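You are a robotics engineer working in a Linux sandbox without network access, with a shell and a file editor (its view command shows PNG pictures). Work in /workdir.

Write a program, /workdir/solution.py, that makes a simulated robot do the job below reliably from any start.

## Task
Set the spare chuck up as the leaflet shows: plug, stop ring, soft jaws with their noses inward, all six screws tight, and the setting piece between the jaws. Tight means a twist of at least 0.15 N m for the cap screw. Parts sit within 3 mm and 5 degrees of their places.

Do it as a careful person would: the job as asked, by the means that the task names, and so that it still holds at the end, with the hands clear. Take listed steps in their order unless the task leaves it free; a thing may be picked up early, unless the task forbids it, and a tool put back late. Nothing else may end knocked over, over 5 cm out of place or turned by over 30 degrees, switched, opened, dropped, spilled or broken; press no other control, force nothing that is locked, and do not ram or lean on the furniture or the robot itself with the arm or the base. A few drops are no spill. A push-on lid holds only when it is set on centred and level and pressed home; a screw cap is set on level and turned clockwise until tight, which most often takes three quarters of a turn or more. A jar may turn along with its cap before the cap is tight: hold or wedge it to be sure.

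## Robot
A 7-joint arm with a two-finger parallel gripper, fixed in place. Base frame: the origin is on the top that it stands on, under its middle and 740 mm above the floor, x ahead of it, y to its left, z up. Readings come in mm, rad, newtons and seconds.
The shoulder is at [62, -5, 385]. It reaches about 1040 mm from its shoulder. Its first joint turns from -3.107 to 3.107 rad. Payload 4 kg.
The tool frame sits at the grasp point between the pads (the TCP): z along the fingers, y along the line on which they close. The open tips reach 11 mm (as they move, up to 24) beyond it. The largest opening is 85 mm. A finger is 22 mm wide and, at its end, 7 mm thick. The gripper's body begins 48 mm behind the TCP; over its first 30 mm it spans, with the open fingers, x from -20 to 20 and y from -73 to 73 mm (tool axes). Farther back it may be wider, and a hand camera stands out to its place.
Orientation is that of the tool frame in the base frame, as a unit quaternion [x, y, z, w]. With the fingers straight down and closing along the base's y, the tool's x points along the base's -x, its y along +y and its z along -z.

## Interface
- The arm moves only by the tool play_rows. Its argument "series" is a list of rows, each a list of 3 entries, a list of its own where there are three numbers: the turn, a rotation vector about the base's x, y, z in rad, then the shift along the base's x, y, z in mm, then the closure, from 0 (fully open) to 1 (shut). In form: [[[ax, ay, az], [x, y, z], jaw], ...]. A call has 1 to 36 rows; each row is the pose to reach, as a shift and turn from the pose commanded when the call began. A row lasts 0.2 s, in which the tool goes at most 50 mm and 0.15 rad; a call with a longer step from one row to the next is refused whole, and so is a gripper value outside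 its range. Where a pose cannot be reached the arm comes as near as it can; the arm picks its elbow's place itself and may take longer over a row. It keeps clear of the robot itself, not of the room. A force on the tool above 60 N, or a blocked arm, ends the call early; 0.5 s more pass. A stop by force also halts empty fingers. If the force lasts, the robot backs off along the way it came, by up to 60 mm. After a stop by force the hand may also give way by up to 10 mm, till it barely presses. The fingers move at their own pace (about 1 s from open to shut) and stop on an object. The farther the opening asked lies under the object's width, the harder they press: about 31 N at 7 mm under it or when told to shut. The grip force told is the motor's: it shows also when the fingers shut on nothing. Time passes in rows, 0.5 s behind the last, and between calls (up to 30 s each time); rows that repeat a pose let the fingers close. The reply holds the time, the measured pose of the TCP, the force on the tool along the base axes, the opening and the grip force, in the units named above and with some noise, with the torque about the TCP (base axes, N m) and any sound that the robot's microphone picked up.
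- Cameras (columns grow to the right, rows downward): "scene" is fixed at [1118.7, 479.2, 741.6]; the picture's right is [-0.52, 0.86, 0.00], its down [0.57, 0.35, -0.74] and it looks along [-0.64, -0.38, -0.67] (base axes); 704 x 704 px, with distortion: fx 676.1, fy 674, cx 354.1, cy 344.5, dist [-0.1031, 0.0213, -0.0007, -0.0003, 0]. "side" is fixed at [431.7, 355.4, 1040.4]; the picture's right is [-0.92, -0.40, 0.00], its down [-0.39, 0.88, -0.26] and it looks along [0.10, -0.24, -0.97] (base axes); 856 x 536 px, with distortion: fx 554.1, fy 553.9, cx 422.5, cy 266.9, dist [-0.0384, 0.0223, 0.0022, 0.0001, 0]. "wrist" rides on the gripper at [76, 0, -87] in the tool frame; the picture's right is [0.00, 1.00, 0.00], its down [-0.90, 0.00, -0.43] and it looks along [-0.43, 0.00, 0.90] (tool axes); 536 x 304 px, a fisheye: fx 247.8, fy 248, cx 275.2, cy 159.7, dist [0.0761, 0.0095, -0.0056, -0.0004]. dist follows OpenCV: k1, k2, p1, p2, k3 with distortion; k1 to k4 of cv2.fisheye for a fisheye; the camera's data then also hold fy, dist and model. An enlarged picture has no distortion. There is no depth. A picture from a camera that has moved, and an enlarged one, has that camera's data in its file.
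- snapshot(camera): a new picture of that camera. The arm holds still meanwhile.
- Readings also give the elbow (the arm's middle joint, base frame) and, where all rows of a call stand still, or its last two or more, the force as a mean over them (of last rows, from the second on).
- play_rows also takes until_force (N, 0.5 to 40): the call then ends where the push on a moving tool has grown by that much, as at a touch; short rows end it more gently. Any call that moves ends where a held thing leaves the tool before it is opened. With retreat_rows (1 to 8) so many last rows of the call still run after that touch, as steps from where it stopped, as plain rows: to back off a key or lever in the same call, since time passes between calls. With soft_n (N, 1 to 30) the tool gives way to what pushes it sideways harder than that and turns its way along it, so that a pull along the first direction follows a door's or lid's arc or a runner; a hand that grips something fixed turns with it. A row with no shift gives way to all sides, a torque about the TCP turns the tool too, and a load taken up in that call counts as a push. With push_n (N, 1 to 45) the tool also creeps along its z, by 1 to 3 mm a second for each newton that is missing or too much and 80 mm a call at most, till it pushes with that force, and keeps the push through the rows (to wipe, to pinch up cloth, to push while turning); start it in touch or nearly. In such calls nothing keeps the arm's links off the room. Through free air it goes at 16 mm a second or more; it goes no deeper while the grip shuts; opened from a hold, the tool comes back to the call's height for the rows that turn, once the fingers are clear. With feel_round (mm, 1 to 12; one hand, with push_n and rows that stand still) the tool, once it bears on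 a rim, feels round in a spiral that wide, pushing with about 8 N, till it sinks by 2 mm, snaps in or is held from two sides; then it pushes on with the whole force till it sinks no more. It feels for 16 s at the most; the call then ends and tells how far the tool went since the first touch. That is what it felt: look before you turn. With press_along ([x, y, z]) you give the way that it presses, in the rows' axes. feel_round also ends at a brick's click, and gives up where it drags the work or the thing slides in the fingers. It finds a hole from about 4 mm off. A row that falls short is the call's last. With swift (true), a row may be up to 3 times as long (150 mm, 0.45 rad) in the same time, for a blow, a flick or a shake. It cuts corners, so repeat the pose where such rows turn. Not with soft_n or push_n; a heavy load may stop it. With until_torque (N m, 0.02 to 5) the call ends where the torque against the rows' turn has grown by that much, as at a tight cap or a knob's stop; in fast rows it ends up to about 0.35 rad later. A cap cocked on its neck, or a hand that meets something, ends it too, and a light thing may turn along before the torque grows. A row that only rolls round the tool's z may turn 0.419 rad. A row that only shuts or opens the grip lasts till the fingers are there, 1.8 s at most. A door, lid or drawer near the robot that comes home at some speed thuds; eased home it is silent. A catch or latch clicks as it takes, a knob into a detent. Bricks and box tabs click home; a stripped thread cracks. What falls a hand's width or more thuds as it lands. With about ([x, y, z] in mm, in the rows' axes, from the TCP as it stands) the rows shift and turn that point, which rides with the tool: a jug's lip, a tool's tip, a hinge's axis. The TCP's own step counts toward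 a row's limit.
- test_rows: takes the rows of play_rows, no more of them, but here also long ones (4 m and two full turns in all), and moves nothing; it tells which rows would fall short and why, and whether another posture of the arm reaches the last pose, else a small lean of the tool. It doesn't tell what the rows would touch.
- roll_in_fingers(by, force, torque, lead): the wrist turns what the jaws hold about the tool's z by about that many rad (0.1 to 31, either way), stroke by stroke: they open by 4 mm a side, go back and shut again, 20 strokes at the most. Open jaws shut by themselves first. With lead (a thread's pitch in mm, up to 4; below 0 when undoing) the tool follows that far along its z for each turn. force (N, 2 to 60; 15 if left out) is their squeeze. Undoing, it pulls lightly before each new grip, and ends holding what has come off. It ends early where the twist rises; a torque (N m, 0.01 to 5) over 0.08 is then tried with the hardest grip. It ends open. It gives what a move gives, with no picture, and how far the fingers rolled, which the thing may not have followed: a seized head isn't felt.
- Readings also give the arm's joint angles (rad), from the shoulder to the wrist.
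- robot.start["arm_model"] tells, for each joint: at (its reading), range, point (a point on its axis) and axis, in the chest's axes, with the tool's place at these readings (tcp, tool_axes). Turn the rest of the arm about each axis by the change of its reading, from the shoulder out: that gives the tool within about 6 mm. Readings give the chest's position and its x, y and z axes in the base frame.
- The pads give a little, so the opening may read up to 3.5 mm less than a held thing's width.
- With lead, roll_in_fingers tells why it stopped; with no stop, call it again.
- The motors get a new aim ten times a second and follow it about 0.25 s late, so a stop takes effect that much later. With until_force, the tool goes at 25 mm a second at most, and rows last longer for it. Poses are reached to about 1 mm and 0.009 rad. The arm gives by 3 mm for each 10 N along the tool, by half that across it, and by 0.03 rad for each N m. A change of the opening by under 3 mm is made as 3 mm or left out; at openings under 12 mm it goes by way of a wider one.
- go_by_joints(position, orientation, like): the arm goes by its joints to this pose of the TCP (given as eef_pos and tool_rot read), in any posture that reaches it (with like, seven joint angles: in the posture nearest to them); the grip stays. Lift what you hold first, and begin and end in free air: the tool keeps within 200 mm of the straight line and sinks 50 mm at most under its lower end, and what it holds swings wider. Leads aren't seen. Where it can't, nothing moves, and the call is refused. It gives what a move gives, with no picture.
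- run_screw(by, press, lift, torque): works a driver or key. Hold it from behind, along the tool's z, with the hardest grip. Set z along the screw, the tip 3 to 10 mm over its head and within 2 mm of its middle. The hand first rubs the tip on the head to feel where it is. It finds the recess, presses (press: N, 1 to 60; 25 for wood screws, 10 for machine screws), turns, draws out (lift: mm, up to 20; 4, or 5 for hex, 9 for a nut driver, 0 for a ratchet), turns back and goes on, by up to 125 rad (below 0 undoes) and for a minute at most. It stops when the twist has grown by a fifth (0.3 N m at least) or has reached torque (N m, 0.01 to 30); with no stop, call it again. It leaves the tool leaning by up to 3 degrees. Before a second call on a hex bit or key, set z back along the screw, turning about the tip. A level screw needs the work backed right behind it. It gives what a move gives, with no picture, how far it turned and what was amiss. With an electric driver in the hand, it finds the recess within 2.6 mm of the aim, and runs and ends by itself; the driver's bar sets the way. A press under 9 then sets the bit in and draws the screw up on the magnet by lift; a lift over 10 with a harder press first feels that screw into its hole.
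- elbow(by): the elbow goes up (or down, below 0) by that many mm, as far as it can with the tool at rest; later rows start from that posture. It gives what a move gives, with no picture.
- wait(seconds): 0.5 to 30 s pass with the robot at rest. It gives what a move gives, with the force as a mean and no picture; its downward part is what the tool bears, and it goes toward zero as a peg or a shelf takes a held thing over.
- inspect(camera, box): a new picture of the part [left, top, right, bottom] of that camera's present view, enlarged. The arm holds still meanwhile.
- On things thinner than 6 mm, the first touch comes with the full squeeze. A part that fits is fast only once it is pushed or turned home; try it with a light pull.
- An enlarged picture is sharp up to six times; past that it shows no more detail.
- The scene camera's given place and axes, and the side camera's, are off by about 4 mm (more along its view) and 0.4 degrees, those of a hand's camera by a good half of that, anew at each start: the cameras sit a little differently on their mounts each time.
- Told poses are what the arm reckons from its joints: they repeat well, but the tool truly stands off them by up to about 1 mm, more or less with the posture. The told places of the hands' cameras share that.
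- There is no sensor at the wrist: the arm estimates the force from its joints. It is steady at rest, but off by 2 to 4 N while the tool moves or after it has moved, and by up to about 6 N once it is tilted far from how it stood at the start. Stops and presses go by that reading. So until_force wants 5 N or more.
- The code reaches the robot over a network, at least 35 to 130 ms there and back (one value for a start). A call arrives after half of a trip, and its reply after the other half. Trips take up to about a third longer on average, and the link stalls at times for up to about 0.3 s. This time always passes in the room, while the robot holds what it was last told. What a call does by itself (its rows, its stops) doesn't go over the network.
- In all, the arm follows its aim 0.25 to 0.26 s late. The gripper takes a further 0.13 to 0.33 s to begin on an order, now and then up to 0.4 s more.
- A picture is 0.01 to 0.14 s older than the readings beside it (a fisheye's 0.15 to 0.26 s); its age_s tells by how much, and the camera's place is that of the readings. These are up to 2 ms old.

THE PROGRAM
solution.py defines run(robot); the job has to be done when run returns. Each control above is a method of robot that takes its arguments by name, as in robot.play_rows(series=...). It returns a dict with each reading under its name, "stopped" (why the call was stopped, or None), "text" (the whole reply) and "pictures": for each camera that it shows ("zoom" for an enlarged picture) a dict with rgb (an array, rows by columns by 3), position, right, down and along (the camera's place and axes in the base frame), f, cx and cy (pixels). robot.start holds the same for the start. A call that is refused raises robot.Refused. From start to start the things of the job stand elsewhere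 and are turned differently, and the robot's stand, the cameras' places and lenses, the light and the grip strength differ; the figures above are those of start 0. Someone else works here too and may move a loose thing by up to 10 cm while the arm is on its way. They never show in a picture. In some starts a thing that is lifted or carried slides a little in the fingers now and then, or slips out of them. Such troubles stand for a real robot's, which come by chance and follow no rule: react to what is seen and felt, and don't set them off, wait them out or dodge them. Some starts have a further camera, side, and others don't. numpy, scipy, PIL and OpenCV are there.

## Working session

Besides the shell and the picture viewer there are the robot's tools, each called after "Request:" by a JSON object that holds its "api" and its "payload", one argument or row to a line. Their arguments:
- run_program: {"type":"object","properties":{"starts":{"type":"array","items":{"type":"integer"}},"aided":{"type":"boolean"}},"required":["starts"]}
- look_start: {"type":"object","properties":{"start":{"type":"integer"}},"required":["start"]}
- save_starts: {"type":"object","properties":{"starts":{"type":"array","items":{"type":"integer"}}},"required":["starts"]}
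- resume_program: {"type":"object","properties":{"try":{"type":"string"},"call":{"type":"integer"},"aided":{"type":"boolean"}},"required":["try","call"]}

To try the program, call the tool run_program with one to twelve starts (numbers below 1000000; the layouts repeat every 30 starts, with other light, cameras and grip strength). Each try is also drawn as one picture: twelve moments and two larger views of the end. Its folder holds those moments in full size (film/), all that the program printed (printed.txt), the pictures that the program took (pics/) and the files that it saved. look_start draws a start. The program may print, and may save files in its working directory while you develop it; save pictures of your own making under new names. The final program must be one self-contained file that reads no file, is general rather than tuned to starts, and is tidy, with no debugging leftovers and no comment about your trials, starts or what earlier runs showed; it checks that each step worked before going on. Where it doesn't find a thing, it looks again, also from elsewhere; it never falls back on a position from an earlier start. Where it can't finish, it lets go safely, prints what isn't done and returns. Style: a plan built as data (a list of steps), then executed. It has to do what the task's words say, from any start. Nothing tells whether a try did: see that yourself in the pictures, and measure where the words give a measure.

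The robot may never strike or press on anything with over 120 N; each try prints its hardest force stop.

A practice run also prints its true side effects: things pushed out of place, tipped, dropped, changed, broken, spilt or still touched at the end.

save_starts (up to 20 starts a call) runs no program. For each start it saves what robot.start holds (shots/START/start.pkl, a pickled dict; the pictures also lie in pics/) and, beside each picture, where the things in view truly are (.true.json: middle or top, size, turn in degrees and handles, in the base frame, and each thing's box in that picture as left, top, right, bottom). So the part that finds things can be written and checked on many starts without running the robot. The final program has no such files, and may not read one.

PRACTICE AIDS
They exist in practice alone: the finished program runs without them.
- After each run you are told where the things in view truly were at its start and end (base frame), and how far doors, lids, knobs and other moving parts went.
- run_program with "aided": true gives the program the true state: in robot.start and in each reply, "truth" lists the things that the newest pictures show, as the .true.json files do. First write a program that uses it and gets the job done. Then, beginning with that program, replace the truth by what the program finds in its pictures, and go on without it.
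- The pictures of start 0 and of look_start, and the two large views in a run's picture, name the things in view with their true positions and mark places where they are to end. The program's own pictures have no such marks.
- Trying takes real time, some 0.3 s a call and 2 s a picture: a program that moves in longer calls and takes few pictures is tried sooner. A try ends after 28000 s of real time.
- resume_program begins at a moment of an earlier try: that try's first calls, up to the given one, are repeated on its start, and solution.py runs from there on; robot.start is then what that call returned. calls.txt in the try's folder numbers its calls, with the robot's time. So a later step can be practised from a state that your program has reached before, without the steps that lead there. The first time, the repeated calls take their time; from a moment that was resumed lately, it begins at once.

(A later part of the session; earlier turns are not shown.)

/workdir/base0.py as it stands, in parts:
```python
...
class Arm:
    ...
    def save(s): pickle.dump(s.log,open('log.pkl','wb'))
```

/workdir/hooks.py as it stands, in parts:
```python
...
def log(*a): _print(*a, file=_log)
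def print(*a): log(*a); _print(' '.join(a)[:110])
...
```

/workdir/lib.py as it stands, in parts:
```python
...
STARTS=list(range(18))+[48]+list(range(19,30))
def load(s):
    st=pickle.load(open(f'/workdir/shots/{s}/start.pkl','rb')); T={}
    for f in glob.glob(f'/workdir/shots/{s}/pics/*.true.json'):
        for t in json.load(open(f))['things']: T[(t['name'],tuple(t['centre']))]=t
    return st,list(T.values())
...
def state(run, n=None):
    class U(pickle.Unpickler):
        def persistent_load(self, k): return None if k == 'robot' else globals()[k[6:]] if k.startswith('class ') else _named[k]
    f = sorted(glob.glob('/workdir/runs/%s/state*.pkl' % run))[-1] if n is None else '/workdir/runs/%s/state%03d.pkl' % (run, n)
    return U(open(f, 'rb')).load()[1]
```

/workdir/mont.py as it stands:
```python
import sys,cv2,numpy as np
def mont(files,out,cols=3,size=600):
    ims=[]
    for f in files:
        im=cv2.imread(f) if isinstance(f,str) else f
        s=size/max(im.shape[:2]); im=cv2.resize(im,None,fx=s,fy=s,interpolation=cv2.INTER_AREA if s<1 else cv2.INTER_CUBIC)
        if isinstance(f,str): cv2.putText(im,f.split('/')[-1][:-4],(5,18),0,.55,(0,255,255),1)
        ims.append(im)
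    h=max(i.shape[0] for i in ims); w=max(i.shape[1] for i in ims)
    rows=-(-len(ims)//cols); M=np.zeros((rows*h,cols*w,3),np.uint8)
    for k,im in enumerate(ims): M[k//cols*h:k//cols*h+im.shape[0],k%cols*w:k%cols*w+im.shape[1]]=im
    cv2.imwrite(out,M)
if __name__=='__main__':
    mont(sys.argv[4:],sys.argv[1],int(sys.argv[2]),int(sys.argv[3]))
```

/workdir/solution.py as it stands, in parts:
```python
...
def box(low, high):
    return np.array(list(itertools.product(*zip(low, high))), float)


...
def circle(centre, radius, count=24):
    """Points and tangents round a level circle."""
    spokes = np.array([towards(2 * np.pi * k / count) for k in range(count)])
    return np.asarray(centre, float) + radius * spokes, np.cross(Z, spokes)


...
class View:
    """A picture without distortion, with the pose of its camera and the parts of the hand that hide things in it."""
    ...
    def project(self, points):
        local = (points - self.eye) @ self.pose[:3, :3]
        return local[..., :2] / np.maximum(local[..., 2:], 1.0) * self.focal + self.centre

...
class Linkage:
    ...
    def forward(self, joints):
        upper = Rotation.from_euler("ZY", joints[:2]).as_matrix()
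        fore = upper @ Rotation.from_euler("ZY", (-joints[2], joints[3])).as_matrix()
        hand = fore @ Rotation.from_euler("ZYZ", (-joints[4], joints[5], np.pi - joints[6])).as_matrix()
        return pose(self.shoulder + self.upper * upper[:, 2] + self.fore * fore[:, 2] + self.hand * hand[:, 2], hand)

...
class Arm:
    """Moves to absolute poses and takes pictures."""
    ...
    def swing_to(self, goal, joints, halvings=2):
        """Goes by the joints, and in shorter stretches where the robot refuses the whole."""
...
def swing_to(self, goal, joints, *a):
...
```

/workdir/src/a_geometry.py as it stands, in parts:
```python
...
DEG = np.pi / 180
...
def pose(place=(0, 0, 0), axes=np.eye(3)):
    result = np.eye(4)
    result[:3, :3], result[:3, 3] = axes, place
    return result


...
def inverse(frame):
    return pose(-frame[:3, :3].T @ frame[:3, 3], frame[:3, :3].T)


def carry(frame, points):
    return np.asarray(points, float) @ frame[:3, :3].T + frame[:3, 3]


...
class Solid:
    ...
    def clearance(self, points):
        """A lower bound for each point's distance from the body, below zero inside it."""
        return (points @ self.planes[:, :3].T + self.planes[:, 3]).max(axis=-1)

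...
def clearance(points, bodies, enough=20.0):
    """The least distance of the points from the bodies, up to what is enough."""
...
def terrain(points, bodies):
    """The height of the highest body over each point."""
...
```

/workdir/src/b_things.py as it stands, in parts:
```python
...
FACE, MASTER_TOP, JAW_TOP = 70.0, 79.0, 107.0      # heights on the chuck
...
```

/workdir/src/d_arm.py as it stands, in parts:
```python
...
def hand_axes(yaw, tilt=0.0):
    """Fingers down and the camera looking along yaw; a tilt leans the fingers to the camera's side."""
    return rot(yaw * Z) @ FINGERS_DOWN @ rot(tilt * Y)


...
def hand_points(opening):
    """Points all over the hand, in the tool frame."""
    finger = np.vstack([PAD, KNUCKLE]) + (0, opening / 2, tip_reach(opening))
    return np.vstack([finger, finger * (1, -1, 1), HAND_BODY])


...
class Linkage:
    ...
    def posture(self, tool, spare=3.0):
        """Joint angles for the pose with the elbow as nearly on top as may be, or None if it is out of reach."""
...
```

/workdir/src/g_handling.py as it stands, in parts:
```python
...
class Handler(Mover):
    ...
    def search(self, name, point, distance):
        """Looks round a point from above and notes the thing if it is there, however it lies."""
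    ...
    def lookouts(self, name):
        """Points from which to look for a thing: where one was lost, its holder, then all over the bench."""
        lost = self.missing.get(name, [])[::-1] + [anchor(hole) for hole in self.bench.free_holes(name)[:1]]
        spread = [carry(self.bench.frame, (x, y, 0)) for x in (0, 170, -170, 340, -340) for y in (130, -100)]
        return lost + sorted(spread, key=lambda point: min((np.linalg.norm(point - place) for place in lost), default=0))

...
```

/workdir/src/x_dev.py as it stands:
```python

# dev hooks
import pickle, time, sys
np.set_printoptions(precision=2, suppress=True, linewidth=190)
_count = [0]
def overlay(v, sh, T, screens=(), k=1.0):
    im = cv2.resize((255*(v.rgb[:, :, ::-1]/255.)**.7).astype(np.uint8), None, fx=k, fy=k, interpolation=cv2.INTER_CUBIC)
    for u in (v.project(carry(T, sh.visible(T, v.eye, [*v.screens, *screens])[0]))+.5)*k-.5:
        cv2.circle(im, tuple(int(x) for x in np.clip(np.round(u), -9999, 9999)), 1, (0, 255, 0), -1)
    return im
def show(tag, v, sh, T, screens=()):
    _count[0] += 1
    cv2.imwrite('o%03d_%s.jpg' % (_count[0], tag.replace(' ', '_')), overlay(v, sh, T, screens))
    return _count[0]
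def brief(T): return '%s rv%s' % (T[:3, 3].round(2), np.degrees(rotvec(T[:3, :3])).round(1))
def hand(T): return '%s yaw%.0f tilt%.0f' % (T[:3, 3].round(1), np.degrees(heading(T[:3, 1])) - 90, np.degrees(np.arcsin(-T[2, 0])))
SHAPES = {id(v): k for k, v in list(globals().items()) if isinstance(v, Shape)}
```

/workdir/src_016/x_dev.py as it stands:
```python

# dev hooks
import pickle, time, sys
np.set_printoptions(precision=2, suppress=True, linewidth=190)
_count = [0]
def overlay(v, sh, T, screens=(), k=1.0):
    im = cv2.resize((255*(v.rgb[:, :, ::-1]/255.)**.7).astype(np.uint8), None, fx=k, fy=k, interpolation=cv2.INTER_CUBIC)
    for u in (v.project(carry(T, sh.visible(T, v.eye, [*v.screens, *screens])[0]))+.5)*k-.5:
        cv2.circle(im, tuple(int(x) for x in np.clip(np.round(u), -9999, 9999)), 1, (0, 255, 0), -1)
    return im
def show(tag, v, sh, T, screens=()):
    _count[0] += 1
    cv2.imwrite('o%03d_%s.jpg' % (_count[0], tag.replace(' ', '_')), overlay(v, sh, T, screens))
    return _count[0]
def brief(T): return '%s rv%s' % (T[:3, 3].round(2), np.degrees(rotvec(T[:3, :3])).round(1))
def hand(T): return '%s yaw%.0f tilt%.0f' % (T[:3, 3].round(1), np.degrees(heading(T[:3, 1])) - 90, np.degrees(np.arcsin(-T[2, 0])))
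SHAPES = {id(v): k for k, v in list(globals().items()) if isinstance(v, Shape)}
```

```bash
cd /workdir && cat lib.py sub.py && grep -n "scan" runs/025_start15/log.txt | cut -c1-600; grep -n -A14 "== put the setting piece" runs/025_start15/log.txt | head -70 | cut -c1-220
```

```text
import pickle,glob,json,sys
sys.path.insert(0,"/workdir")
exec(''.join(open(f).read() for f in sorted(glob.glob('/workdir/src/[a-w]_*.py'))+['/workdir/src/x_dev.py']))
from mont import mont
STARTS=list(range(18))+[48]+list(range(19,30))
def load(s):
    st=pickle.load(open(f'/workdir/shots/{s}/start.pkl','rb')); T={}
    for f in glob.glob(f'/workdir/shots/{s}/pics/*.true.json'):
        for t in json.load(open(f))['things']: T[(t['name'],tuple(t['centre']))]=t
    return st,list(T.values())
def fits(pattern, tag=None, shape=None):
    for f in sorted(glob.glob('/workdir/runs/%s/fits.pkl' % pattern)):
        for r in pickle.load(open(f,'rb')):
            if (tag and r['tag']!=tag) or (shape and r['shape']!=shape): continue
            v=View.__new__(View); v.rgb=cv2.imdecode(r['jpg'],1); v.pose=r['pose']; v.focal=r['focal']; v.centre=r['centre']; v.size=np.array(v.rgb.shape[1::-1])
            v.tones=cv2.GaussianBlur(16*np.sqrt(v.rgb.astype(np.float32)),(0,0),0.9); v.tool=r['tool']; v.screens=hand_screens(r['opening'],r['tool']); r['run']=f.split('/')[-2]
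            yield v,r
_named = {k: v for k, v in list(globals().items()) if isinstance(v, (Shape, Stance))}
_named.update({'TOPPLED%d' % i: s for i, s in enumerate(TOPPLED)})
_ids = {id(v): k for k, v in _named.items()}
def state(run, n=None):
    class U(pickle.Unpickler):
        def persistent_load(self, k): return None if k == 'robot' else globals()[k[6:]] if k.startswith('class ') else _named[k]
    f = sorted(glob.glob('/workdir/runs/%s/state*.pkl' % run))[-1] if n is None else '/workdir/runs/%s/state%03d.pkl' % (run, n)
    return U(open(f, 'rb')).load()[1]
def sub(p,*pairs):
    s=open(p).read()
    for a,b in pairs:
        assert s.count(a)>=1,(p,a)
        s=s.replace(a,b)
    open(p,'w').write(s)
def cut(p,start,end,new):
    s=open(p).read(); a=s.index(start); b=s.index(end,a) if end else len(s)
    open(p,'w').write(s[:a]+new+s[b:])
25:  scan 3.4s ['KEY_IN_STAND [297. 155.] 0.90', 'RING_UP [705. 452.] 0.54', 'JAW_UP [438. 576.] 0.78', 'JAW_UP [648. 363.] 0.59', 'JAW_UP [540. 397.] 0.59', 'JAW_UP [ 322. -176.] 0.32', 'PLUG_UP [565. 664.] 0.71']
588:== put the setting piece between the jaws  (call 479, t 1205, wall 871)
589-    #480 t1207.5 go_b [303.4 389.6 228.8] yaw-120 tilt-25 e[-0.3  0.1 -0.2] F[1.2, -0.3, 0.6] Mz0.19 w24.8 g0 q3,7[-0.   0.2]  
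590-    #481 t1209.3 play1 [303.3 389.5 228.9] yaw-120 tilt-25 e[-0.4 -0.  -0.1] F[1.2, 0.2, 0.4] Mz0.16 w85.0 g0 q3,7[-0.   0.2]  
591-  peaks PIECE_UP cpu0.1 []
592-  peaks TOPPLED0 cpu0.1 []
593-    #483 t1211.6 go_b [455.4 238.4 238.6] yaw-150 tilt-25 e[-0.4  0.  -0.4] F[-0.2, 1.5, -0.1] Mz-0.11 w85.0 g0 q3,7[-0.  -0.1]  
594-    #484 t1212.4 play1 [455.5 238.5 238.7] yaw-150 tilt-25 e[-0.3  0.1 -0.3] F[0.1, 0.6, 0.3] Mz0.03 w85.0 g0 q3,7[-0.  -0.1]  
595-  peaks PIECE_UP cpu0.2 ['[610. 161.  76.] 0.34', '[547. 101.  95.] 0.25', '[619. 176.  64.] 0.18', '[625. 173.  76.] 0.17']
596-  peaks TOPPLED0 cpu0.1 ['[613. 167.  66.] 0.29', '[628. 176.  70.] 0.25', '[550.  98.  99.] 0.25', '[625. 173.  71.] 0.20']
597-  o049 level_fit PIECE q0.00 at [612.24 159.89  44.  ] rv[0.  0.  0.9] d[ 1.84 -1.24 -0.42] dr[0.  0.  0.9] PIECE_UP<-PIECE_UP 0.34 cpu0.2
598-  o050 leaning_fit PIECE q0.24 at [587.21 155.92  72.31] rv[ -44.3  -27.  -110.6] d[-16.88   7.06  22.36] dr[ -44.3  -27.  -110.6] PIECE_UP<-PIECE_UP 0.34 cpu1.2
599-  o051 level_fit PIECE q0.00 at [544.82 109.66  63.  ] rv[ 0.   0.  -3.5] d[-2.58  8.52  0.08] dr[ 0.   0.  -3.5] PIECE_UP<-PIECE_UP 0.25 cpu0.2
600-  o052 leaning_fit PIECE q0.26 at [537.2  124.45 119.93] rv[ 92.9  97.7 -46. ] d[-9.4   7.43 24.88] dr[ 92.9  97.7 -46. ] TOPPLED0<-PIECE_UP 0.25 cpu1.2
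601-  o053 level_fit PIECE q0.00 at [617.57 174.63  43.  ] rv[0.  0.  0.6] d[-9.83 -3.24 -7.29] dr[-46.3 -81.2  47.2] PIECE_UP<-TOPPLED0 0.25 cpu0.2
602-  o054 leaning_fit PIECE q0.25 at [607.62 198.99  87.08] rv[ 50.6  82.3 -48.2] d[-10.77   3.29  15.82] dr[ 2.5  1.3 -3.2] TOPPLED0<-TOPPLED0 0.25 cpu1.2
--
616:== put the setting piece between the jaws  (call 497, t 1231, wall 895)
617-    #498 t1232.7 go_b [287.8 414.9 228.7] yaw-180 tilt-25 e[-0.1 -0.2 -0.3] F[0.6, -0.7, 0.3] Mz0.08 w85.0 g0 q3,7[ 0.  -1.8]  
618-    #499 t1233.5 play1 [287.9 414.8 228.8] yaw-180 tilt-25 e[-0.  -0.3 -0.2] F[0.3, -0.4, -0.1] Mz0.07 w85.0 g0 q3,7[ 0.  -1.8]  
619-  peaks PIECE_UP cpu0.1 []
620-  peaks TOPPLED0 cpu0.1 []
621-    #501 t1235.8 go_b [455.7 268.2 238.8] yaw-210 tilt-25 e[ 0.8 -0.2 -0.2] F[-0.8, 1.5, -0.1] Mz-0.03 w85.0 g0 q3,7[ 0.  -1.8]  
622-    #502 t1236.6 play1 [455.2 268.5 238.6] yaw-210 tilt-25 e[ 0.3  0.1 -0.4] F[-0.7, 1.6, -0.3] Mz-0.04 w85.0 g0 q3,7[ 0.  -1.8]  
623-  peaks PIECE_UP cpu0.2 ['[610. 161.  76.] 0.33', '[472.  56.  75.] 0.32', '[547. 101.  95.] 0.26', '[475.  56.  79.] 0.21']
624-  peaks TOPPLED0 cpu0.2 ['[613. 167.  66.] 0.29', '[472.  53.  76.] 0.28', '[544.  95.  97.] 0.27', '[628. 176.  70.] 0.26']
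625-  o061 level_fit PIECE q0.00 at [614.72 158.01  44.  ] rv[ -0.    0.  -17.3] d[ 4.32 -3.13 -0.42] dr[ -0.    0.  -17.3] PIECE_UP<-PIECE_UP 0.33 cpu0.2
626-  o062 leaning_fit PIECE q0.29 at [592.2  152.21  78.27] rv[-31.3  41.   69.9] d[-14.25   5.46  27.18] dr[-31.3  41.   69.9] TOPPLED0<-PIECE_UP 0.33 cpu1.1
627-  o063 level_fit PIECE q0.00 at [471.13  64.    43.  ] rv[0.  0.  3.7] d[-1.27  7.87 -0.01] dr[0.  0.  3.7] PIECE_UP<-PIECE_UP 0.32 cpu0.2
628-  o064 leaning_fit PIECE q0.29 at [471.43  78.13 112.62] rv[112.9 108.8 -29.8] d[-1.34 12.13 32.21] dr[112.9 108.8 -29.8] TOPPLED0<-PIECE_UP 0.32 cpu1.2
629-  o065 level_fit PIECE q0.00 at [544.93 108.22  69.  ] rv[-0.   0.  12.3] d[ 1.94 11.67 -7.54] dr[-26.2 -89.4  44.7] PIECE_UP<-TOPPLED0 0.27 cpu0.2
630-  o066 leaning_fit PIECE q0.22 at [536.64 125.95 117.14] rv[ 84.9  91.2 -52.1] d[-5.08 11.62 11.53] dr[ 25.1  11.4 -40.1] TOPPLED0<-TOPPLED0 0.27 cpu1.2
--
646:== put the setting piece between the jaws  (call 516, t 1256, wall 922)
647-    #517 t1257.9 go_b [291.9 430.4 229.2] yaw-210 tilt-25 e[0.4 0.1 0.2] F[0.9, -0.3, 0.1] Mz0.12 w85.0 g0 q3,7[ 0.  -2.1]  
648-    #518 t1258.7 play1 [291.9 430.4 229.2] yaw-210 tilt-25 e[0.4 0.1 0.2] F[0.9, 0.0, 0.1] Mz0.11 w85.0 g0 q3,7[ 0.  -2.1]  
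649-  peaks PIECE_UP cpu0.1 []
650-  peaks TOPPLED0 cpu0.1 []
651-    #520 t1261.1 go_b [454.9 267.8 238.9] yaw-210 tilt-25 e[-0.  -0.6 -0.1] F[-0.6, 2.1, -0.7] Mz-0.02 w85.0 g0 q3,7[ 0.  -1.8]  
652-    #521 t1261.9 play1 [454.7 268.1 238.7] yaw-210 tilt-25 e[-0.2 -0.3 -0.3] F[-0.5, 1.7, -0.7] Mz0.00 w85.0 g0 q3,7[ 0.  -1.8]  
653-  peaks PIECE_UP cpu0.1 ['[610. 161.  76.] 0.33', '[472.  56.  75.] 0.31', '[547. 101.  95.] 0.26', '[475.  53.  83.] 0.18']
654-  peaks TOPPLED0 cpu0.1 ['[613. 167.  66.] 0.29', '[472.  53.  76.] 0.27', '[550.  98.  99.] 0.27', '[628. 176.  70.] 0.24']
655-  o075 level_fit PIECE q0.00 at [613.18 158.38  44.  ] rv[ 0.  -0.  -0.4] d[ 2.77 -2.75 -0.42] dr[ 0.  -0.  -0.4] PIECE_UP<-PIECE_UP 0.33 cpu0.2
656-  o076 leaning_fit PIECE q0.24 at [592.95 174.02  63.06] rv[ 22.3  -7.6 141. ] d[-12.55   9.13  17.66] dr[ 22.3  -7.6 141. ] PIECE_UP<-PIECE_UP 0.33 cpu1.2
657-  o077 level_fit PIECE q0.00 at [470.95  63.89  43.  ] rv[-0.   0.   8.5] d[-1.45  7.75 -0.01] dr[-0.   0.   8.5] PIECE_UP<-PIECE_UP 0.31 cpu0.2
658-  o078 leaning_fit PIECE q0.22 at [465.74  65.76 119.63] rv[ 42.7 165.2  -3.6] d[-3.75  8.01 36.89] dr[ 42.7 165.2  -3.6] TOPPLED0<-PIECE_UP 0.31 cpu1.2
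659-  o079 level_fit PIECE q0.00 at [547.79 105.03  71.  ] rv[-0.   0.  10.8] d[-1.61  5.16 -8.09] dr[-39.4 -86.3  55. ] PIECE_UP<-TOPPLED0 0.27 cpu0.2
660-  o080 leaning_fit PIECE q0.29 at [559.73  90.65 106.25] rv[-79.3  40.9 104.2] d[-0.84  6.49 12.49] dr[ -12.7   19.7 -173.1] TOPPLED0<-TOPPLED0 0.27 cpu1.1
--
676:== put the setting piece between the jaws  (call 535, t 1279, wall 947)
677-    #536 t1280.8 go_b [291.5 429.6 228.5] yaw-210 tilt-25 e[-0.  -0.7 -0.5] F[1.4, -0.5, 1.4] Mz0.04 w85.0 g0 q3,7[ 0.  -2.1]  
678-    #537 t1281.6 play1 [291.2 429.6 229. ] yaw-210 tilt-25 e[-0.3 -0.7  0. ] F[1.4, -0.5, 1.2] Mz-0.01 w85.0 g0 q3,7[ 0.  -2.1]  
679-  peaks PIECE_UP cpu0.1 []
680-  peaks TOPPLED0 cpu0.1 []
681-    #539 t1284.1 go_b [454.8 268.1 239.1] yaw-210 tilt-25 e[-0.1 -0.3  0.1] F[0.5, 1.5, 0.8] Mz-0.01 w85.0 g0 q3,7[ 0.  -1.8]  
682-    #540 t1284.8 play1 [454.8 268.1 239.1] yaw-210 tilt-25 e[-0.1 -0.3  0.1] F[0.5, 1.2, 0.9] Mz0.00 w85.0 g0 q3,7[ 0.  -1.8]  
683-  peaks PIECE_UP cpu0.1 ['[610. 161.  76.] 0.32', '[472.  56.  75.] 0.31', '[547. 101.  95.] 0.26', '[475.  53.  83.] 0.18']
684-  peaks TOPPLED0 cpu0.1 ['[613. 167.  66.] 0.29', '[472.  53.  76.] 0.28', '[550.  98.  99.] 0.27', '[628. 176.  70.] 0.24']
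685-  o089 level_fit PIECE q0.00 at [613.39 158.45  44.  ] rv[-0.  -0.   0.5] d[ 2.99 -2.69 -0.42] dr[-0.  -0.   0.5] PIECE_UP<-PIECE_UP 0.32 cpu0.2
686-  o090 leaning_fit PIECE q0.23 at [591.86 151.91  78.37] rv[-31.4  41.6  69.3] d[-14.41   5.24  27.12] dr[-31.4  41.6  69.3] TOPPLED0<-PIECE_UP 0.32 cpu1.2
687-  o091 level_fit PIECE q0.00 at [471.14  62.62  43.  ] rv[ 0.   0.  -3.3] d[-1.26  6.48 -0.01] dr[ 0.   0.  -3.3] PIECE_UP<-PIECE_UP 0.31 cpu0.2
688-  o092 leaning_fit PIECE q0.26 at [469.61  49.72  85.53] rv[-36.   39.5  79.1] d[-1.41  8.61 35.65] dr[-36.   39.5  79.1] TOPPLED0<-PIECE_UP 0.31 cpu1.0
689-  o093 level_fit PIECE q0.00 at [545.19 108.43  71.  ] rv[0.  0.  3.9] d[-4.21  8.56 -8.09] dr[-44.2 -82.9  49.7] PIECE_UP<-TOPPLED0 0.27 cpu0.2
690-  o094 leaning_fit PIECE q0.28 at [559.84  90.31 106.46] rv[-79.1  41.1 103.9] d[-0.65  6.22 12.7 ] dr[ -12.6   19.8 -173.4] TOPPLED0<-TOPPLED0 0.27 cpu1.0
--
706:== put the setting piece between the jaws  (call 554, t 1303, wall 974)
707-    #555 t1305.4 go_b [291.7 430.6 228.9] yaw-210 tilt-25 e[ 0.2  0.3 -0.1] F[1.8, -0.3, 1.1] Mz-0.01 w85.0 g0 q3,7[ 0.  -2.1]  
708-    #556 t1306.1 play1 [291.7 430.6 228.9] yaw-210 tilt-25 e[ 0.2  0.3 -0.1] F[2.0, -0.5, 1.0] Mz-0.01 w85.0 g0 q3,7[ 0.  -2.1]  
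709-  peaks PIECE_UP cpu0.1 []
710-  peaks TOPPLED0 cpu0.1 []
711-    #558 t1308.4 go_b [455.  268.6 239.6] yaw-210 tilt-25 e[0.1 0.2 0.6] F[0.8, 1.5, 0.1] Mz-0.02 w85.0 g0 q3,7[ 0.  -1.8]  
```

```bash
cd /workdir && ls runs/025_start15/pics | head -12; ls shots | tr '\n' ' '
```

```text
000_scene.json
000_scene.png
000_side.json
000_side.png
000_wrist.json
000_wrist.png
004_zoom.json
004_zoom.png
008_zoom.json
008_zoom.png
012_zoom.json
012_zoom.png
0 1 10 11 12 13 14 15 16 17 19 2 20 21 22 23 24 25 26 27 28 29 3 4 48 5 6 7 8 9 
```

```bash
cd /workdir && python3 - <<'E'
from PIL import Image
a=Image.open('runs/025_start15/pics/000_scene.png').convert('RGB'); b=Image.open('runs/025_start15/pics/000_side.png').convert('RGB')
w=Image.new('RGB',(a.width+b.width,max(a.height,b.height))); w.paste(a,(0,0)); w.paste(b,(a.width,0)); w.save('tmp/v.png')
E
sed -n 603,616p runs/025_start15/log.txt | cut -c1-250
```

```text
    #489 t1219.7 go_b [422.9 510.6 228.7] yaw-120 tilt-25 e[-0.4  0.3 -0.3] F[1.0, 0.0, 0.3] Mz-0.06 w85.0 g0 q3,7[-0.   0.2]  
    #490 t1220.4 play1 [423.1 510.2 228.6] yaw-120 tilt-25 e[-0.2 -0.1 -0.4] F[1.1, 0.1, 0.3] Mz-0.06 w85.0 g0 q3,7[-0.   0.2]  
  peaks PIECE_UP cpu0.2 []
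  peaks TOPPLED0 cpu0.1 []
    #492 t1222.9 go_b [575.7 359.4 229.1] yaw-150 tilt-25 e[0.3 0.2 0.1] F[-0.4, 0.8, 0.2] Mz0.01 w85.0 g0 q3,7[-0.  -0.2]  
    #493 t1223.7 play1 [575.4 359.6 229. ] yaw-150 tilt-25 e[-0.   0.4  0. ] F[-0.5, 0.9, 0.2] Mz0.00 w85.0 g0 q3,7[-0.  -0.2]  
  peaks PIECE_UP cpu0.1 ['[622. 174.  70.] 0.24', '[625. 177.  69.] 0.19', '[622. 177.  66.] 0.18']
  peaks TOPPLED0 cpu0.1 ['[622. 177.  61.] 0.26', '[625. 180.  60.] 0.24', '[625. 174.  70.] 0.17', '[619. 174.  62.] 0.17']
  o057 level_fit PIECE q0.00 at [617.84 171.29  34.  ] rv[-0.   0.   3.3] d[-2.26 -6.15 -7.3 ] dr[ -9.2 -89.8  14.3] PIECE_UP<-TOPPLED0 0.26 cpu0.2
  o058 leaning_fit PIECE q0.38 at [604.67 182.46  60.61] rv[ -21.4   -2.2 -167.1] d[-10.48   6.04  18.66] dr[-130.9    3.9  -98.5] PIECE_UP<-TOPPLED0 0.26 cpu0.9
    #496 t1229.0 go_b [309.2 385.7 226.1] yaw-165 tilt-15 e[ 0.  -0.  -0.3] F[1.4, 0.1, -0.6] Mz0.04 w85.0 g0 q3,7[ 0.  -1.2]  
    #497 t1231.2 go_b [220.2 345.4 234.7] yaw-173 tilt-18 e[-0.2  0.3  0.1] F[1.5, 1.0, -0.3] Mz0.00 w85.0 g0 q3,7[ 0.  -1.7]  
Trying to put the setting piece between the jaws: the robot refused go_by_joints: it found no way there; nothing moved.
== put the setting piece between the jaws  (call 497, t 1231, wall 895)
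```

View /workdir/tmp/v.png

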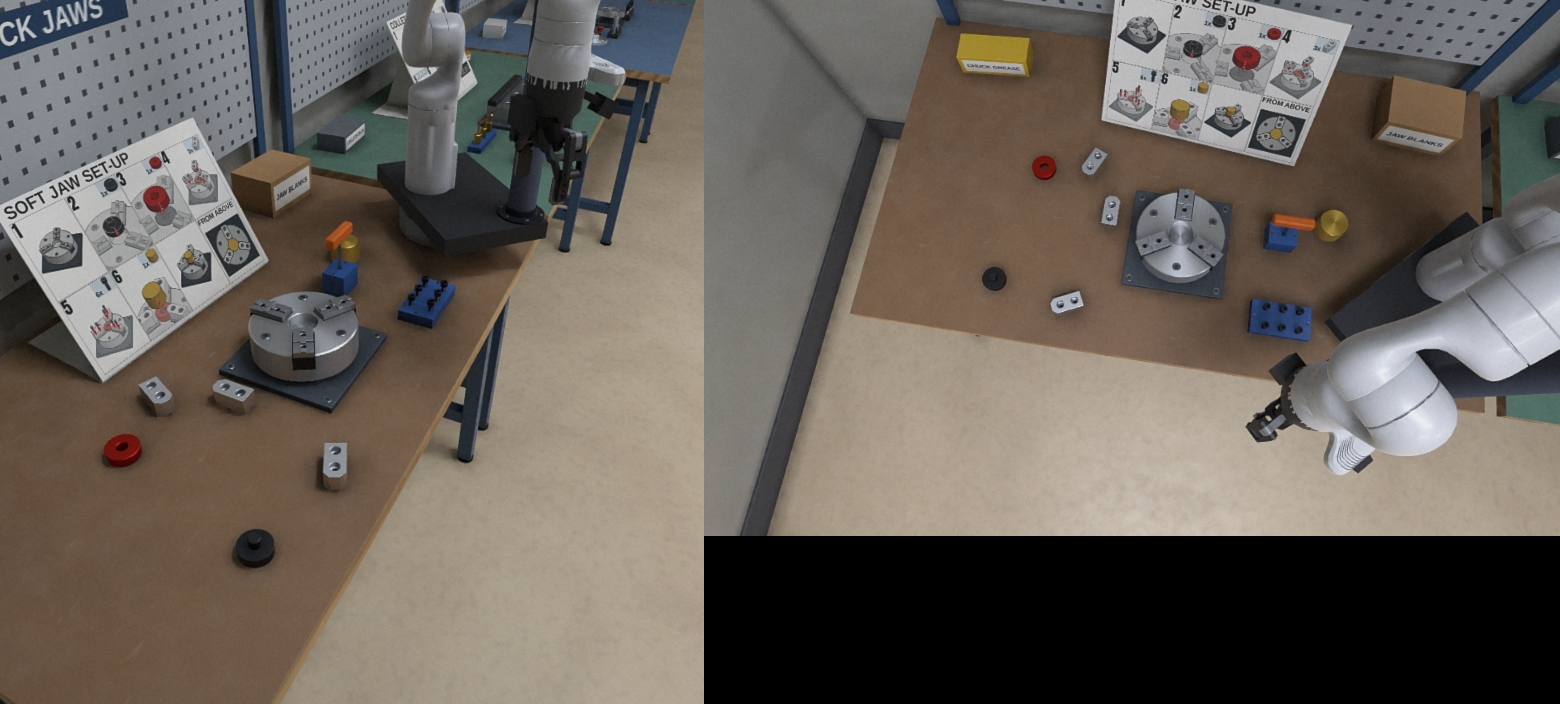

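```bash
cd /workdir && cat > tmp/a.py <<'E'
exec(open('/workdir/lib.py').read())
job=state('025_start15',497); arm=job.arm
print(brief(job.bench.frame))
for p in job.lookouts('setting piece'):
    bodies=job.bench.bodies(); p=np.array([*p[:2], min(terrain(p,bodies),FACE)]); options=[]
    for tilt, yaw in itertools.product((25, 10, 40, -5), range(0, 360, 30)):
        camera = pose(axes=hand_axes(yaw * DEG, tilt * DEG)) @ arm.mount
        tool = pose(p - 340 * camera[:3, 2], camera[:3, :3]) @ inverse(arm.mount)
        joints = arm.linkage.posture(tool, spare=15)
        if joints is not None and clearance(carry(tool, hand_points(85)), bodies, 25) >= 25:
            options.append((np.abs(joints - arm.joints).max() + abs(tilt - 25) / 10, tool,joints))
    options.sort(key=lambda o:o[0])
    print(p.round(), len(options), [ (hand(o[1]),o[2].round(2)) for o in options[:1]])
names=set()
for s in STARTS:
    st,T=load(s)
    ch=[t for t in T if 'chuck' in t['name'] and 'grease' not in t['name'] and 'key' not in t['name']]
    for t in T: names.add(t['name'])
print(names)
st,T=load(15)
for t in T: print({k:v for k,v in t.items() if k not in('box',)})
E
python3 tmp/a.py | cut -c1-260
```

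```text
[410.35 324.51   0.  ] rv[ 0.   0.  45.3]
[318. 416.   0.] 43 [('[287.9 415.1 229. ] yaw-180 tilt-25', array([ 1.34,  0.54, -0.  ,  1.87,  0.66,  0.73, -1.84]))]
[481. 254.  10.] 41 [('[454.9 268.4 239. ] yaw-210 tilt-25', array([ 0.87,  0.54,  0.  ,  1.83,  0.62,  0.79, -1.84]))]
[438. 537.   0.] 31 [('[412. 521. 229.] yaw-150 tilt-25', array([ 1.09,  0.7 , -0.  ,  1.56,  0.44,  0.56, -0.9 ]))]
[601. 375.   0.] 30 [('[571.  374.1 229. ] yaw-180 tilt-25', array([ 0.78,  0.73,  0.  ,  1.48,  0.5 ,  0.67, -1.13]))]
[198. 295.  20.] 41 [('[168.3 294.4 249. ] yaw-180 tilt-25', array([ 1.65,  0.28,  0.  ,  2.26,  0.66,  0.75, -2.17]))]
[362. 133.   0.] 39 [('[335.3 147.7 229. ] yaw-210 tilt-25', array([ 0.92,  0.29, -0.  ,  2.37,  0.84,  0.6 , -2.18]))]
[557. 658.   0.] 7 [('[531.6 641.8 229. ] yaw-150 tilt-25', array([ 1.01,  1.09, -0.  ,  0.71,  0.24,  0.97, -0.59]))]
[721. 496.   0.] 7 [('[695.1 479.9 229. ] yaw-150 tilt-25', array([ 0.67,  1.05, -0.  ,  0.8 ,  0.08,  0.86, -0.19]))]
[ 79. 174.  70.] 14 [('[105.2 160.1 299. ] yaw-30 tilt-25', array([-1.38,  0.2 , -2.1 ,  2.45, -0.3 ,  0.95,  2.08]))]
[242.  13.   0.] 19 [('[241.3  42.6 229. ] yaw90 tilt-25', array([ 0.76,  0.27,  0.  ,  2.41,  0.43,  0.82, -2.69]))]
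{'stop ring', 'cap screw', 'setting piece', 't-handle hex key', 'soft jaw', 'bore plug', 'leaflet', 'jaw blank carton'}
{'name': 'bore plug', 'centre': [565.0, 663.0, 15.0], 'size': [46.0, 46.0, 30.0], 'yaw': 143.0, 'tilt': 0, 'foot_top_z': [0.0, 30.0]}
{'name': 'stop ring', 'centre': [706.0, 450.0, 8.0], 'size': [50.0, 50.0, 16.0], 'yaw': 86.0, 'tilt': 0, 'foot_top_z': [0.0, 16.0]}
{'name': 'setting piece', 'centre': [255.0, 56.0, 20.0], 'size': [55.0, 55.0, 40.0], 'yaw': 75.0, 'tilt': 0, 'foot_top_z': [0.0, 40.0]}
{'name': 'soft jaw', 'centre': [438.0, 576.0, 14.0], 'size': [60.0, 30.0, 28.0], 'yaw': -109.0, 'tilt': 0, 'foot_top_z': [0.0, 28.0]}
{'name': 'soft jaw', 'centre': [541.0, 396.0, 14.0], 'size': [60.0, 30.0, 28.0], 'yaw': 135.0, 'tilt': 0, 'foot_top_z': [0.0, 28.0]}
{'name': 'soft jaw', 'centre': [648.0, 363.0, 14.0], 'size': [60.0, 30.0, 28.0], 'yaw': -69.0, 'tilt': 0, 'foot_top_z': [0.0, 28.0]}
{'name': 'cap screw', 'centre': [180.0, 297.0, 23.0], 'size': [13.0, 13.0, 33.0], 'yaw': 45.0, 'tilt': 0, 'foot_top_z': [6.0, 39.0]}
{'name': 'cap screw', 'centre': [157.0, 274.0, 23.0], 'size': [13.0, 13.0, 33.0], 'yaw': 45.0, 'tilt': 0, 'foot_top_z': [6.0, 39.0]}
{'name': 'cap screw', 'centre': [134.0, 252.0, 23.0], 'size': [13.0, 13.0, 33.0], 'yaw': 45.0, 'tilt': 0, 'foot_top_z': [6.0, 39.0]}
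{'name': 'cap screw', 'centre': [205.0, 271.0, 23.0], 'size': [13.0, 13.0, 33.0], 'yaw': 45.0, 'tilt': 0, 'foot_top_z': [6.0, 39.0]}
{'name': 'cap screw', 'centre': [182.0, 249.0, 23.0], 'size': [13.0, 13.0, 33.0], 'yaw': 45.0, 'tilt': 0, 'foot_top_z': [6.0, 39.0]}
{'name': 'cap screw', 'centre': [160.0, 226.0, 23.0], 'size': [13.0, 13.0, 33.0], 'yaw': 45.0, 'tilt': 0, 'foot_top_z': [6.0, 39.0]}
{'name': 't-handle hex key', 'centre': [297.0, 155.0, 64.0], 'size': [76.0, 18.0, 116.0], 'yaw': -135.0, 'tilt': 0, 'foot_top_z': [6.0, 122.0]}
```

```bash
cd /workdir && cat > tmp/a.py <<'E'
exec(open('/workdir/lib.py').read())
import re
job=state('025_start15',497); L=job.arm.linkage
def dist(j):
    up=Rotation.from_euler("ZY", j[:2]).as_matrix(); fo=up@Rotation.from_euler("ZY", (-j[2], j[3])).as_matrix()
    e=L.shoulder+L.upper*up[:,2]; w=e+L.fore*fo[:,2]
    P=np.vstack([np.linspace(L.shoulder,e,20),np.linspace(e,w,20)])
    d=np.linalg.norm(P[:,:2]-(-50,165),axis=1); return d.min(), P[d.argmin()].round()
print(dist(job.arm.joints), job.arm.joints, dist(np.array([ 1.65,  0.28,  0.  ,  2.26,  0.66,  0.75, -2.17])))
out=[]
for f in glob.glob('runs/0[12]*/log.txt'):
    for l in open(f):
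        m=re.search(r'go_b \[([^\]]*)\] yaw(-?\d+) tilt(-?\d+)',l)
        if m:
            p=[float(x) for x in m[1].split()]
            if p[1]<150 or p[0]>330: continue
            j=L.posture(pose(p,hand_axes(int(m[2])*DEG,-int(m[3])*DEG)))
            if j is not None: out.append((dist(j)[0],f,l[:70],j.round(2)))
out.sort(key=lambda o:o[0])
for o in out[:12]: print(o)
E
python3 tmp/a.py | cut -c1-260; grep -l refused runs/*/log.txt
```

```text
(np.float64(134.36402419142334), array([ 83., 146., 755.])) [ 1.42  0.38  0.04  2.1   0.51  0.66 -1.66] (np.float64(96.70973385257608), array([ 46., 172., 707.]))
(np.float64(7.659569957956768), 'runs/020_start24/log.txt', '    #307 t550.5 go_b [ 73.3 306.4 108.4] yaw-210 tilt-46 e[-0.1  0.2  ', array([ 2.17,  1.  ,  0.3 ,  1.82,  0.27,  1.01, -2.68]))
(np.float64(20.341877628144555), 'runs/020_start24/log.txt', '    #204 t379.6 go_b [ 69.8 295.8 107.3] yaw0 tilt54 e[-0.3 -0.3  0.7]', array([ 2.25,  1.03, -0.  ,  2.05,  0.85,  0.99,  0.06]))
(np.float64(21.71171439004219), 'runs/020_start24/log.txt', '    #256 t459.9 go_b [ 68.9 296.2 106.2] yaw1 tilt54 e[ 0.3  0.1 -0.2]', array([2.26, 1.03, 0.  , 2.05, 0.87, 0.98, 0.05]))
(np.float64(35.62999240631023), 'runs/021_start24/log.txt', '    #314 t548.4 go_b [148.9 382.3  67.1] yaw-160 tilt-49 e[-0.2 -0.6 -', array([ 1.98,  1.08,  0.  ,  2.19, -1.51, -0.86, -0.18]))
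(np.float64(42.406631845779714), 'runs/020_start24/log.txt', '    #254 t457.5 go_b [143.4 425.6  88.3] yaw0 tilt54 e[-0.2 -0.4 -0.1]', array([1.94, 1.1 , 0.  , 1.78, 1.04, 1.06, 0.28]))
(np.float64(43.22762966978315), 'runs/020_start24/log.txt', '    #202 t377.3 go_b [145.3 426.   88.4] yaw0 tilt54 e[ 0.2 -0.  -0.2]', array([ 1.94,  1.1 , -0.  ,  1.78,  1.05,  1.06,  0.28]))
(np.float64(61.326813415307), 'runs/021_start24/log.txt', '    #323 t569.8 go_b [-22.  604.3 192.8] yaw-157 tilt-16 e[-0.2  0.1 -', array([ 1.85,  0.88,  0.  ,  1.24,  0.33,  1.01, -1.62]))
(np.float64(68.11195338093117), 'runs/019_start2/log.txt', '    #301 t575.4 go_b [163.4 314.4 115.3] yaw-234 tilt-46 e[-0.1  0.6  ', array([ 1.81,  1.02,  0.29,  1.68,  0.21,  1.15, -2.66]))
(np.float64(71.82463488707016), 'runs/021_start24/log.txt', '    #324 t573.8 go_b [-125.   610.   152.4] yaw-164 tilt9 e[ 0.1 -0.2 ', array([ 1.79,  1.02, -0.  ,  1.03, -0.18,  1.11, -1.43]))
(np.float64(76.97513797534002), 'runs/020_start24/log.txt', '    #305 t547.9 go_b [147.4 436.7  90.2] yaw-210 tilt-46 e[-1.   0.6 -', array([ 1.76,  1.13, -0.  ,  1.41,  0.61,  1.26, -2.68]))
(np.float64(80.59755182151788), 'runs/021_start24/log.txt', '    #264 t449.8 go_b [ 60.6 345.1  81.3] yaw-64 tilt43 e[-0.   0.2 -0.', array([ 1.74,  1.1 , -0.  ,  1.48,  0.2 ,  1.29,  0.15]))
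(np.float64(82.98495960758657), 'runs/019_start2/log.txt', '    #198 t391.8 go_b [261.4 264.2 149.7] yaw-223 tilt-52 e[-0.4  0.2 -', array([ 1.73,  0.95,  0.31,  1.91,  0.53,  0.99, -2.67]))
runs/019_start29/log.txt
runs/020_start24/log.txt
runs/021_start24/log.txt
runs/025_start15/log.txt
```

```bash
cd /workdir && grep -h -B3 refused runs/019_start29/log.txt runs/020_start24/log.txt runs/021_start24/log.txt | cut -c1-200 | head -40; grep -h "#307 \|#204 " runs/020_start24/log.txt | cut -c1-200; python3 mont.py tmp/v.png 3 520 shots/24/pics/*scene.png shots/29/pics/*scene.png shots/0/pics/*scene.png
```

```text
  scan 2.0s ['KEY_IN_STAND [ -50. -320.] 0.90', 'PIECE_UP [ -38. -212.] 0.60', 'JAW_UP [-303.  -92.] 0.35', 'JAW_UP [  77. -600.] 0.31', 'TOPPLED9 [-241.  -37.] 0.33']
  plan TOPPLED9 w13 [-212.5  -40.1   26.3] yaw-7 tilt-0 -> TOPPLED9 [-121. -354.    4.] drop0 cpu0.5
    #456 t840.9 go_b [382.7 215.6 199.8] yaw-189 tilt-8 e[ 0.   0.1 -0.2] F[-1.7, -0.2, -0.5] Mz0.01 w20.0 q3,7[-0.2 -1.3]  
Trying to put in screw 6: the robot refused go_by_joints: it found no way there; nothing moved.
== put in screw 6  (call 456, t 841, wall 687)
  plan TOPPLED9 w13 [-212.5  -40.1   26.3] yaw-7 tilt-0 -> TOPPLED9 [-121. -354.    4.] drop0 cpu0.5
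    #457 t844.0 go_b [185.8 346.9 174. ] yaw-144 tilt-7 e[-0.7  0.  -0.2] F[-1.4, 0.5, 0.3] Mz0.03 w20.0 q3,7[-0.3 -1.3]  
Trying to put in screw 6: the robot refused go_by_joints: it found no way there; nothing moved.
--
  o133 examine6 SCREW q0.00 at [-241.12  -36.56    3.87] rv[ 5.1 83.9 -5.7] d[0. 0. 0.] dr[0. 0. 0.] 
    #462 t858.1 go_b [-219.   -37.2  120. ] yaw26 tilt-3 e[-0.1  0.3  0.1] F[0.4, 0.3, -0.3] Mz-0.34 w22.9 q3,7[-0.4 -0.7]  
    #463 t860.8 go_b [-221.7  -42.9  144.8] yaw43 tilt-6 e[-0.2  0.1  0.4] F[-0.3, -0.8, 1.1] Mz-0.01 w22.9 q3,7[-0.5 -0.1]  
Trying to put in screw 6: the robot refused go_by_joints: it found no way there; nothing moved.
--
Trying to put in screw 1: the screw slipped out of the fingers.
== put in screw 1  (call 142, t 272, wall 215)
    #143 t273.5 go_b [ 93.6 306.7 146.8] yaw-92 tilt-5 e[ 0.2 -0.4  0.5] F[1.3, 0.2, -0.5] Mz-0.10 w20.1 q3,7[-0.   0.1]  
Trying to put in screw 1: the robot refused go_by_joints: it found no way there; nothing moved.
--
Trying to put in screw 1: the screw slipped out of the fingers.
== put in screw 1  (call 155, t 289, wall 227)
    #156 t290.4 go_b [ 81.5 330.9 172.9] yaw-98 tilt-5 e[0.3 0.2 0.1] F[-0.6, -0.2, -1.6] Mz0.01 w20.1 q3,7[-0.  -0.1]  
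Trying to put in screw 1: the robot refused go_by_joints: it found no way there; nothing moved.
--
Trying to put in screw 1: the screw slipped out of the fingers.
== put in screw 1  (call 119, t 228, wall 209)
    #120 t228.9 go_b [ 98.7 301.3 145.6] yaw-120 tilt-5 e[ 0.5 -0.2  0.6] F[-0.2, 0.6, -0.7] Mz-0.09 w20.1 q3,7[ 0.  -0.5]  
Trying to put in screw 1: the robot refused go_by_joints: it found no way there; nothing moved.
    #204 t379.6 go_b [ 69.8 295.8 107.3] yaw0 tilt54 e[-0.3 -0.3  0.7] F[0.6, -0.3, -2.1] Mz-0.05 w12.9 q3,7[-0.  0.]  
    #307 t550.5 go_b [ 73.3 306.4 108.4] yaw-210 tilt-46 e[-0.1  0.2  0. ] F[-0.9, 0.8, -1.7] Mz0.04 w13.2 q3,7[ 0.3 -2.7]  
```

View /workdir/tmp/v.png

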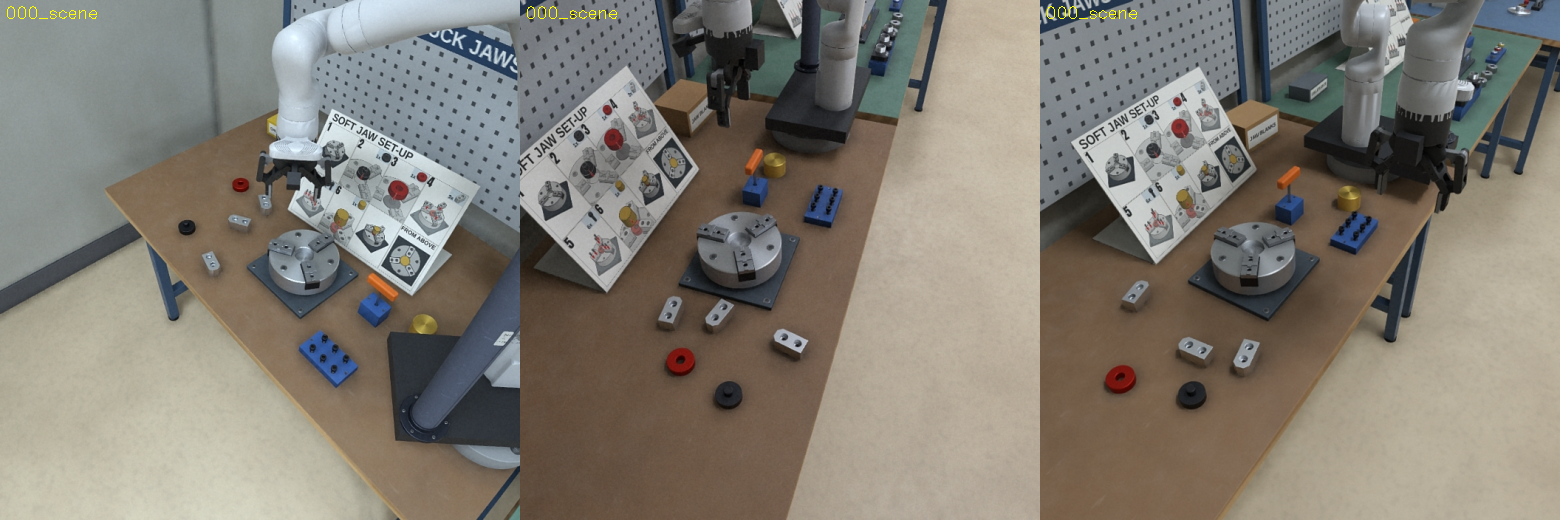

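```bash
cd /workdir && cp solution.py solution_run025.py && cat > tmp/probe.py <<'E'

def run(robot):
    arm = Arm(robot); L = arm.linkage
    for q2, q4 in ((0.1, 2.0), (0.3, 1.8), (0.55, 1.3), (0.8, 1.0), (1.05, 0.7)):
        base = np.array([1.0, q2, 0, q4, 0, 0.9, 0.0]); out = []
        try: arm.swing_to(L.forward(base), base)
        except Trouble as t: print(q2, 'base refused'); continue
        for q1 in (1.3, 1.4, 1.5, 1.6, 1.7, 1.8, 2.0, 2.2):
            q = base.copy(); q[0] = q1
            try:
                r = arm.swing_to(L.forward(q), q, 0); out.append('%.1f:%s%s' % (q1, arm.joints[:3].round(2), r or ''))
            except Trouble as t:
                out.append('%.1f:refused %s' % (q1, str(t)[32:70])); break
        print(q2, arm.tool[:3, 3].round(), *out[-3:])
        arm.swing_to(L.forward(base), base)
E
(cat src/[a-d]_*.py tmp/probe.py) > solution.py; python3 -m py_compile solution.py
```

```text
(no output)
```

Request:
{"api": "run_program", "payload": {
  "starts": [15]
}}

```text
start 15: the program ran to its end; ended at 63 s after 41 calls; force stops 0; side effects: none; picture: runs/026_start15/film.png
truly, at the start (base frame, mm): bore plug middle [565.0, 663.0, 15.0], turned 143.0 degrees; stop ring middle [706.0, 450.0, 8.0], turned 86.0 degrees; setting piece middle [255.0, 56.0, 20.0], turned 75.0 degrees; soft jaw middle [438.0, 576.0, 14.0], turned -109.0 degrees; soft jaw middle [541.0, 396.0, 14.0], turned 135.0 degrees; soft jaw middle [648.0, 363.0, 14.0], turned -69.0 degrees; cap screw middle [180.0, 297.0, 23.0], turned 45.0 degrees; cap screw middle [157.0, 274.0, 23.0], turned 45.0 degrees; cap screw middle [134.0, 252.0, 23.0], turned 45.0 degrees; cap screw middle [205.0, 271.0, 23.0], turned 45.0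 degrees; cap screw middle [182.0, 249.0, 23.0], turned 45.0 degrees; cap screw middle [160.0, 226.0, 23.0], turned 45.0 degrees; t-handle hex key middle [297.0, 155.0, 64.0], turned -135.0 degrees
truly, at the end (base frame, mm): bore plug middle [565.0, 663.0, 15.0], turned 143.0 degrees; stop ring middle [706.0, 450.0, 8.0], turned 86.0 degrees; setting piece middle [255.0, 56.0, 20.0], turned 75.0 degrees; soft jaw middle [438.0, 576.0, 14.0], turned -109.0 degrees; soft jaw middle [541.0, 396.0, 14.0], turned 135.0 degrees; soft jaw middle [648.0, 363.0, 14.0], turned -69.0 degrees; cap screw middle [180.0, 297.0, 23.0], turned 45.0 degrees; cap screw middle [157.0, 274.0, 23.0], turned 45.0 degrees; cap screw middle [134.0, 252.0, 23.0], turned 45.0 degrees; cap screw middle [205.0, 271.0, 23.0], turned 45.0 degrees; cap screw middle [182.0, 249.0, 23.0], turned 45.0 degrees; cap screw middle [160.0, 226.0, 23.0], turned 45.0 degrees
0.1 [ 14. 354. 338.] 1.6:[ 1.57  0.1  -0.03] 1.7:[ 1.61  0.1  -0.09] 1.8:refused it found no way there; nothing moved
0.3 [134. 434. 322.] 1.3:[ 1.27  0.3  -0.04] 1.4:[ 1.38  0.3  -0.03] 1.5:refused it found no way there; nothing moved
0.55 [-23. 635. 371.] 1.6:[ 1.58  0.55 -0.03] 1.7:[ 1.68  0.55 -0.03] 1.8:refused it found no way there; nothing moved
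0.8 [-375.  599.  327.] 1.8:[ 1.79  0.8  -0.02] 2.0:[ 1.98  0.8  -0.03] 2.2:[ 2.18  0.8  -0.03]
1.05 [-422.  664.  266.] 1.8:[ 1.78  1.05 -0.03] 2.0:[ 2.    1.05 -0.02] 2.2:[ 2.2   1.05 -0.01]
```

```bash
cd /workdir && cp solution_run025.py solution.py && cat > tmp/a.py <<'E'
exec(open('/workdir/lib.py').read())
ims=[]
for s,cam in ((15,'scene'),(15,'side'),(24,'scene'),(3,'scene'),(17,'scene'),(29,'scene')):
    st,T=load(s); v=View(st['pictures'][cam]); im=v.rgb[...,::-1].copy()
    for z in range(100,1200,50):
        u=v.project(np.array([-50,165,z])); cv2.circle(im,tuple(int(x) for x in u),3,(0,0,255) if z%500 else (0,255,0),-1)
    for c in box((-112, -127, 100), (112, 217, 102)):
        u=v.project(c); cv2.circle(im,tuple(int(x) for x in u),3,(0,255,255),-1)
    f='tmp/p%d%s.png'%(s,cam); cv2.imwrite(f,im); ims.append(f)
import subprocess; subprocess.run(['python3','mont.py','tmp/v.png','3','560',*ims])
E
python3 tmp/a.py
```

```text
(no output)
```

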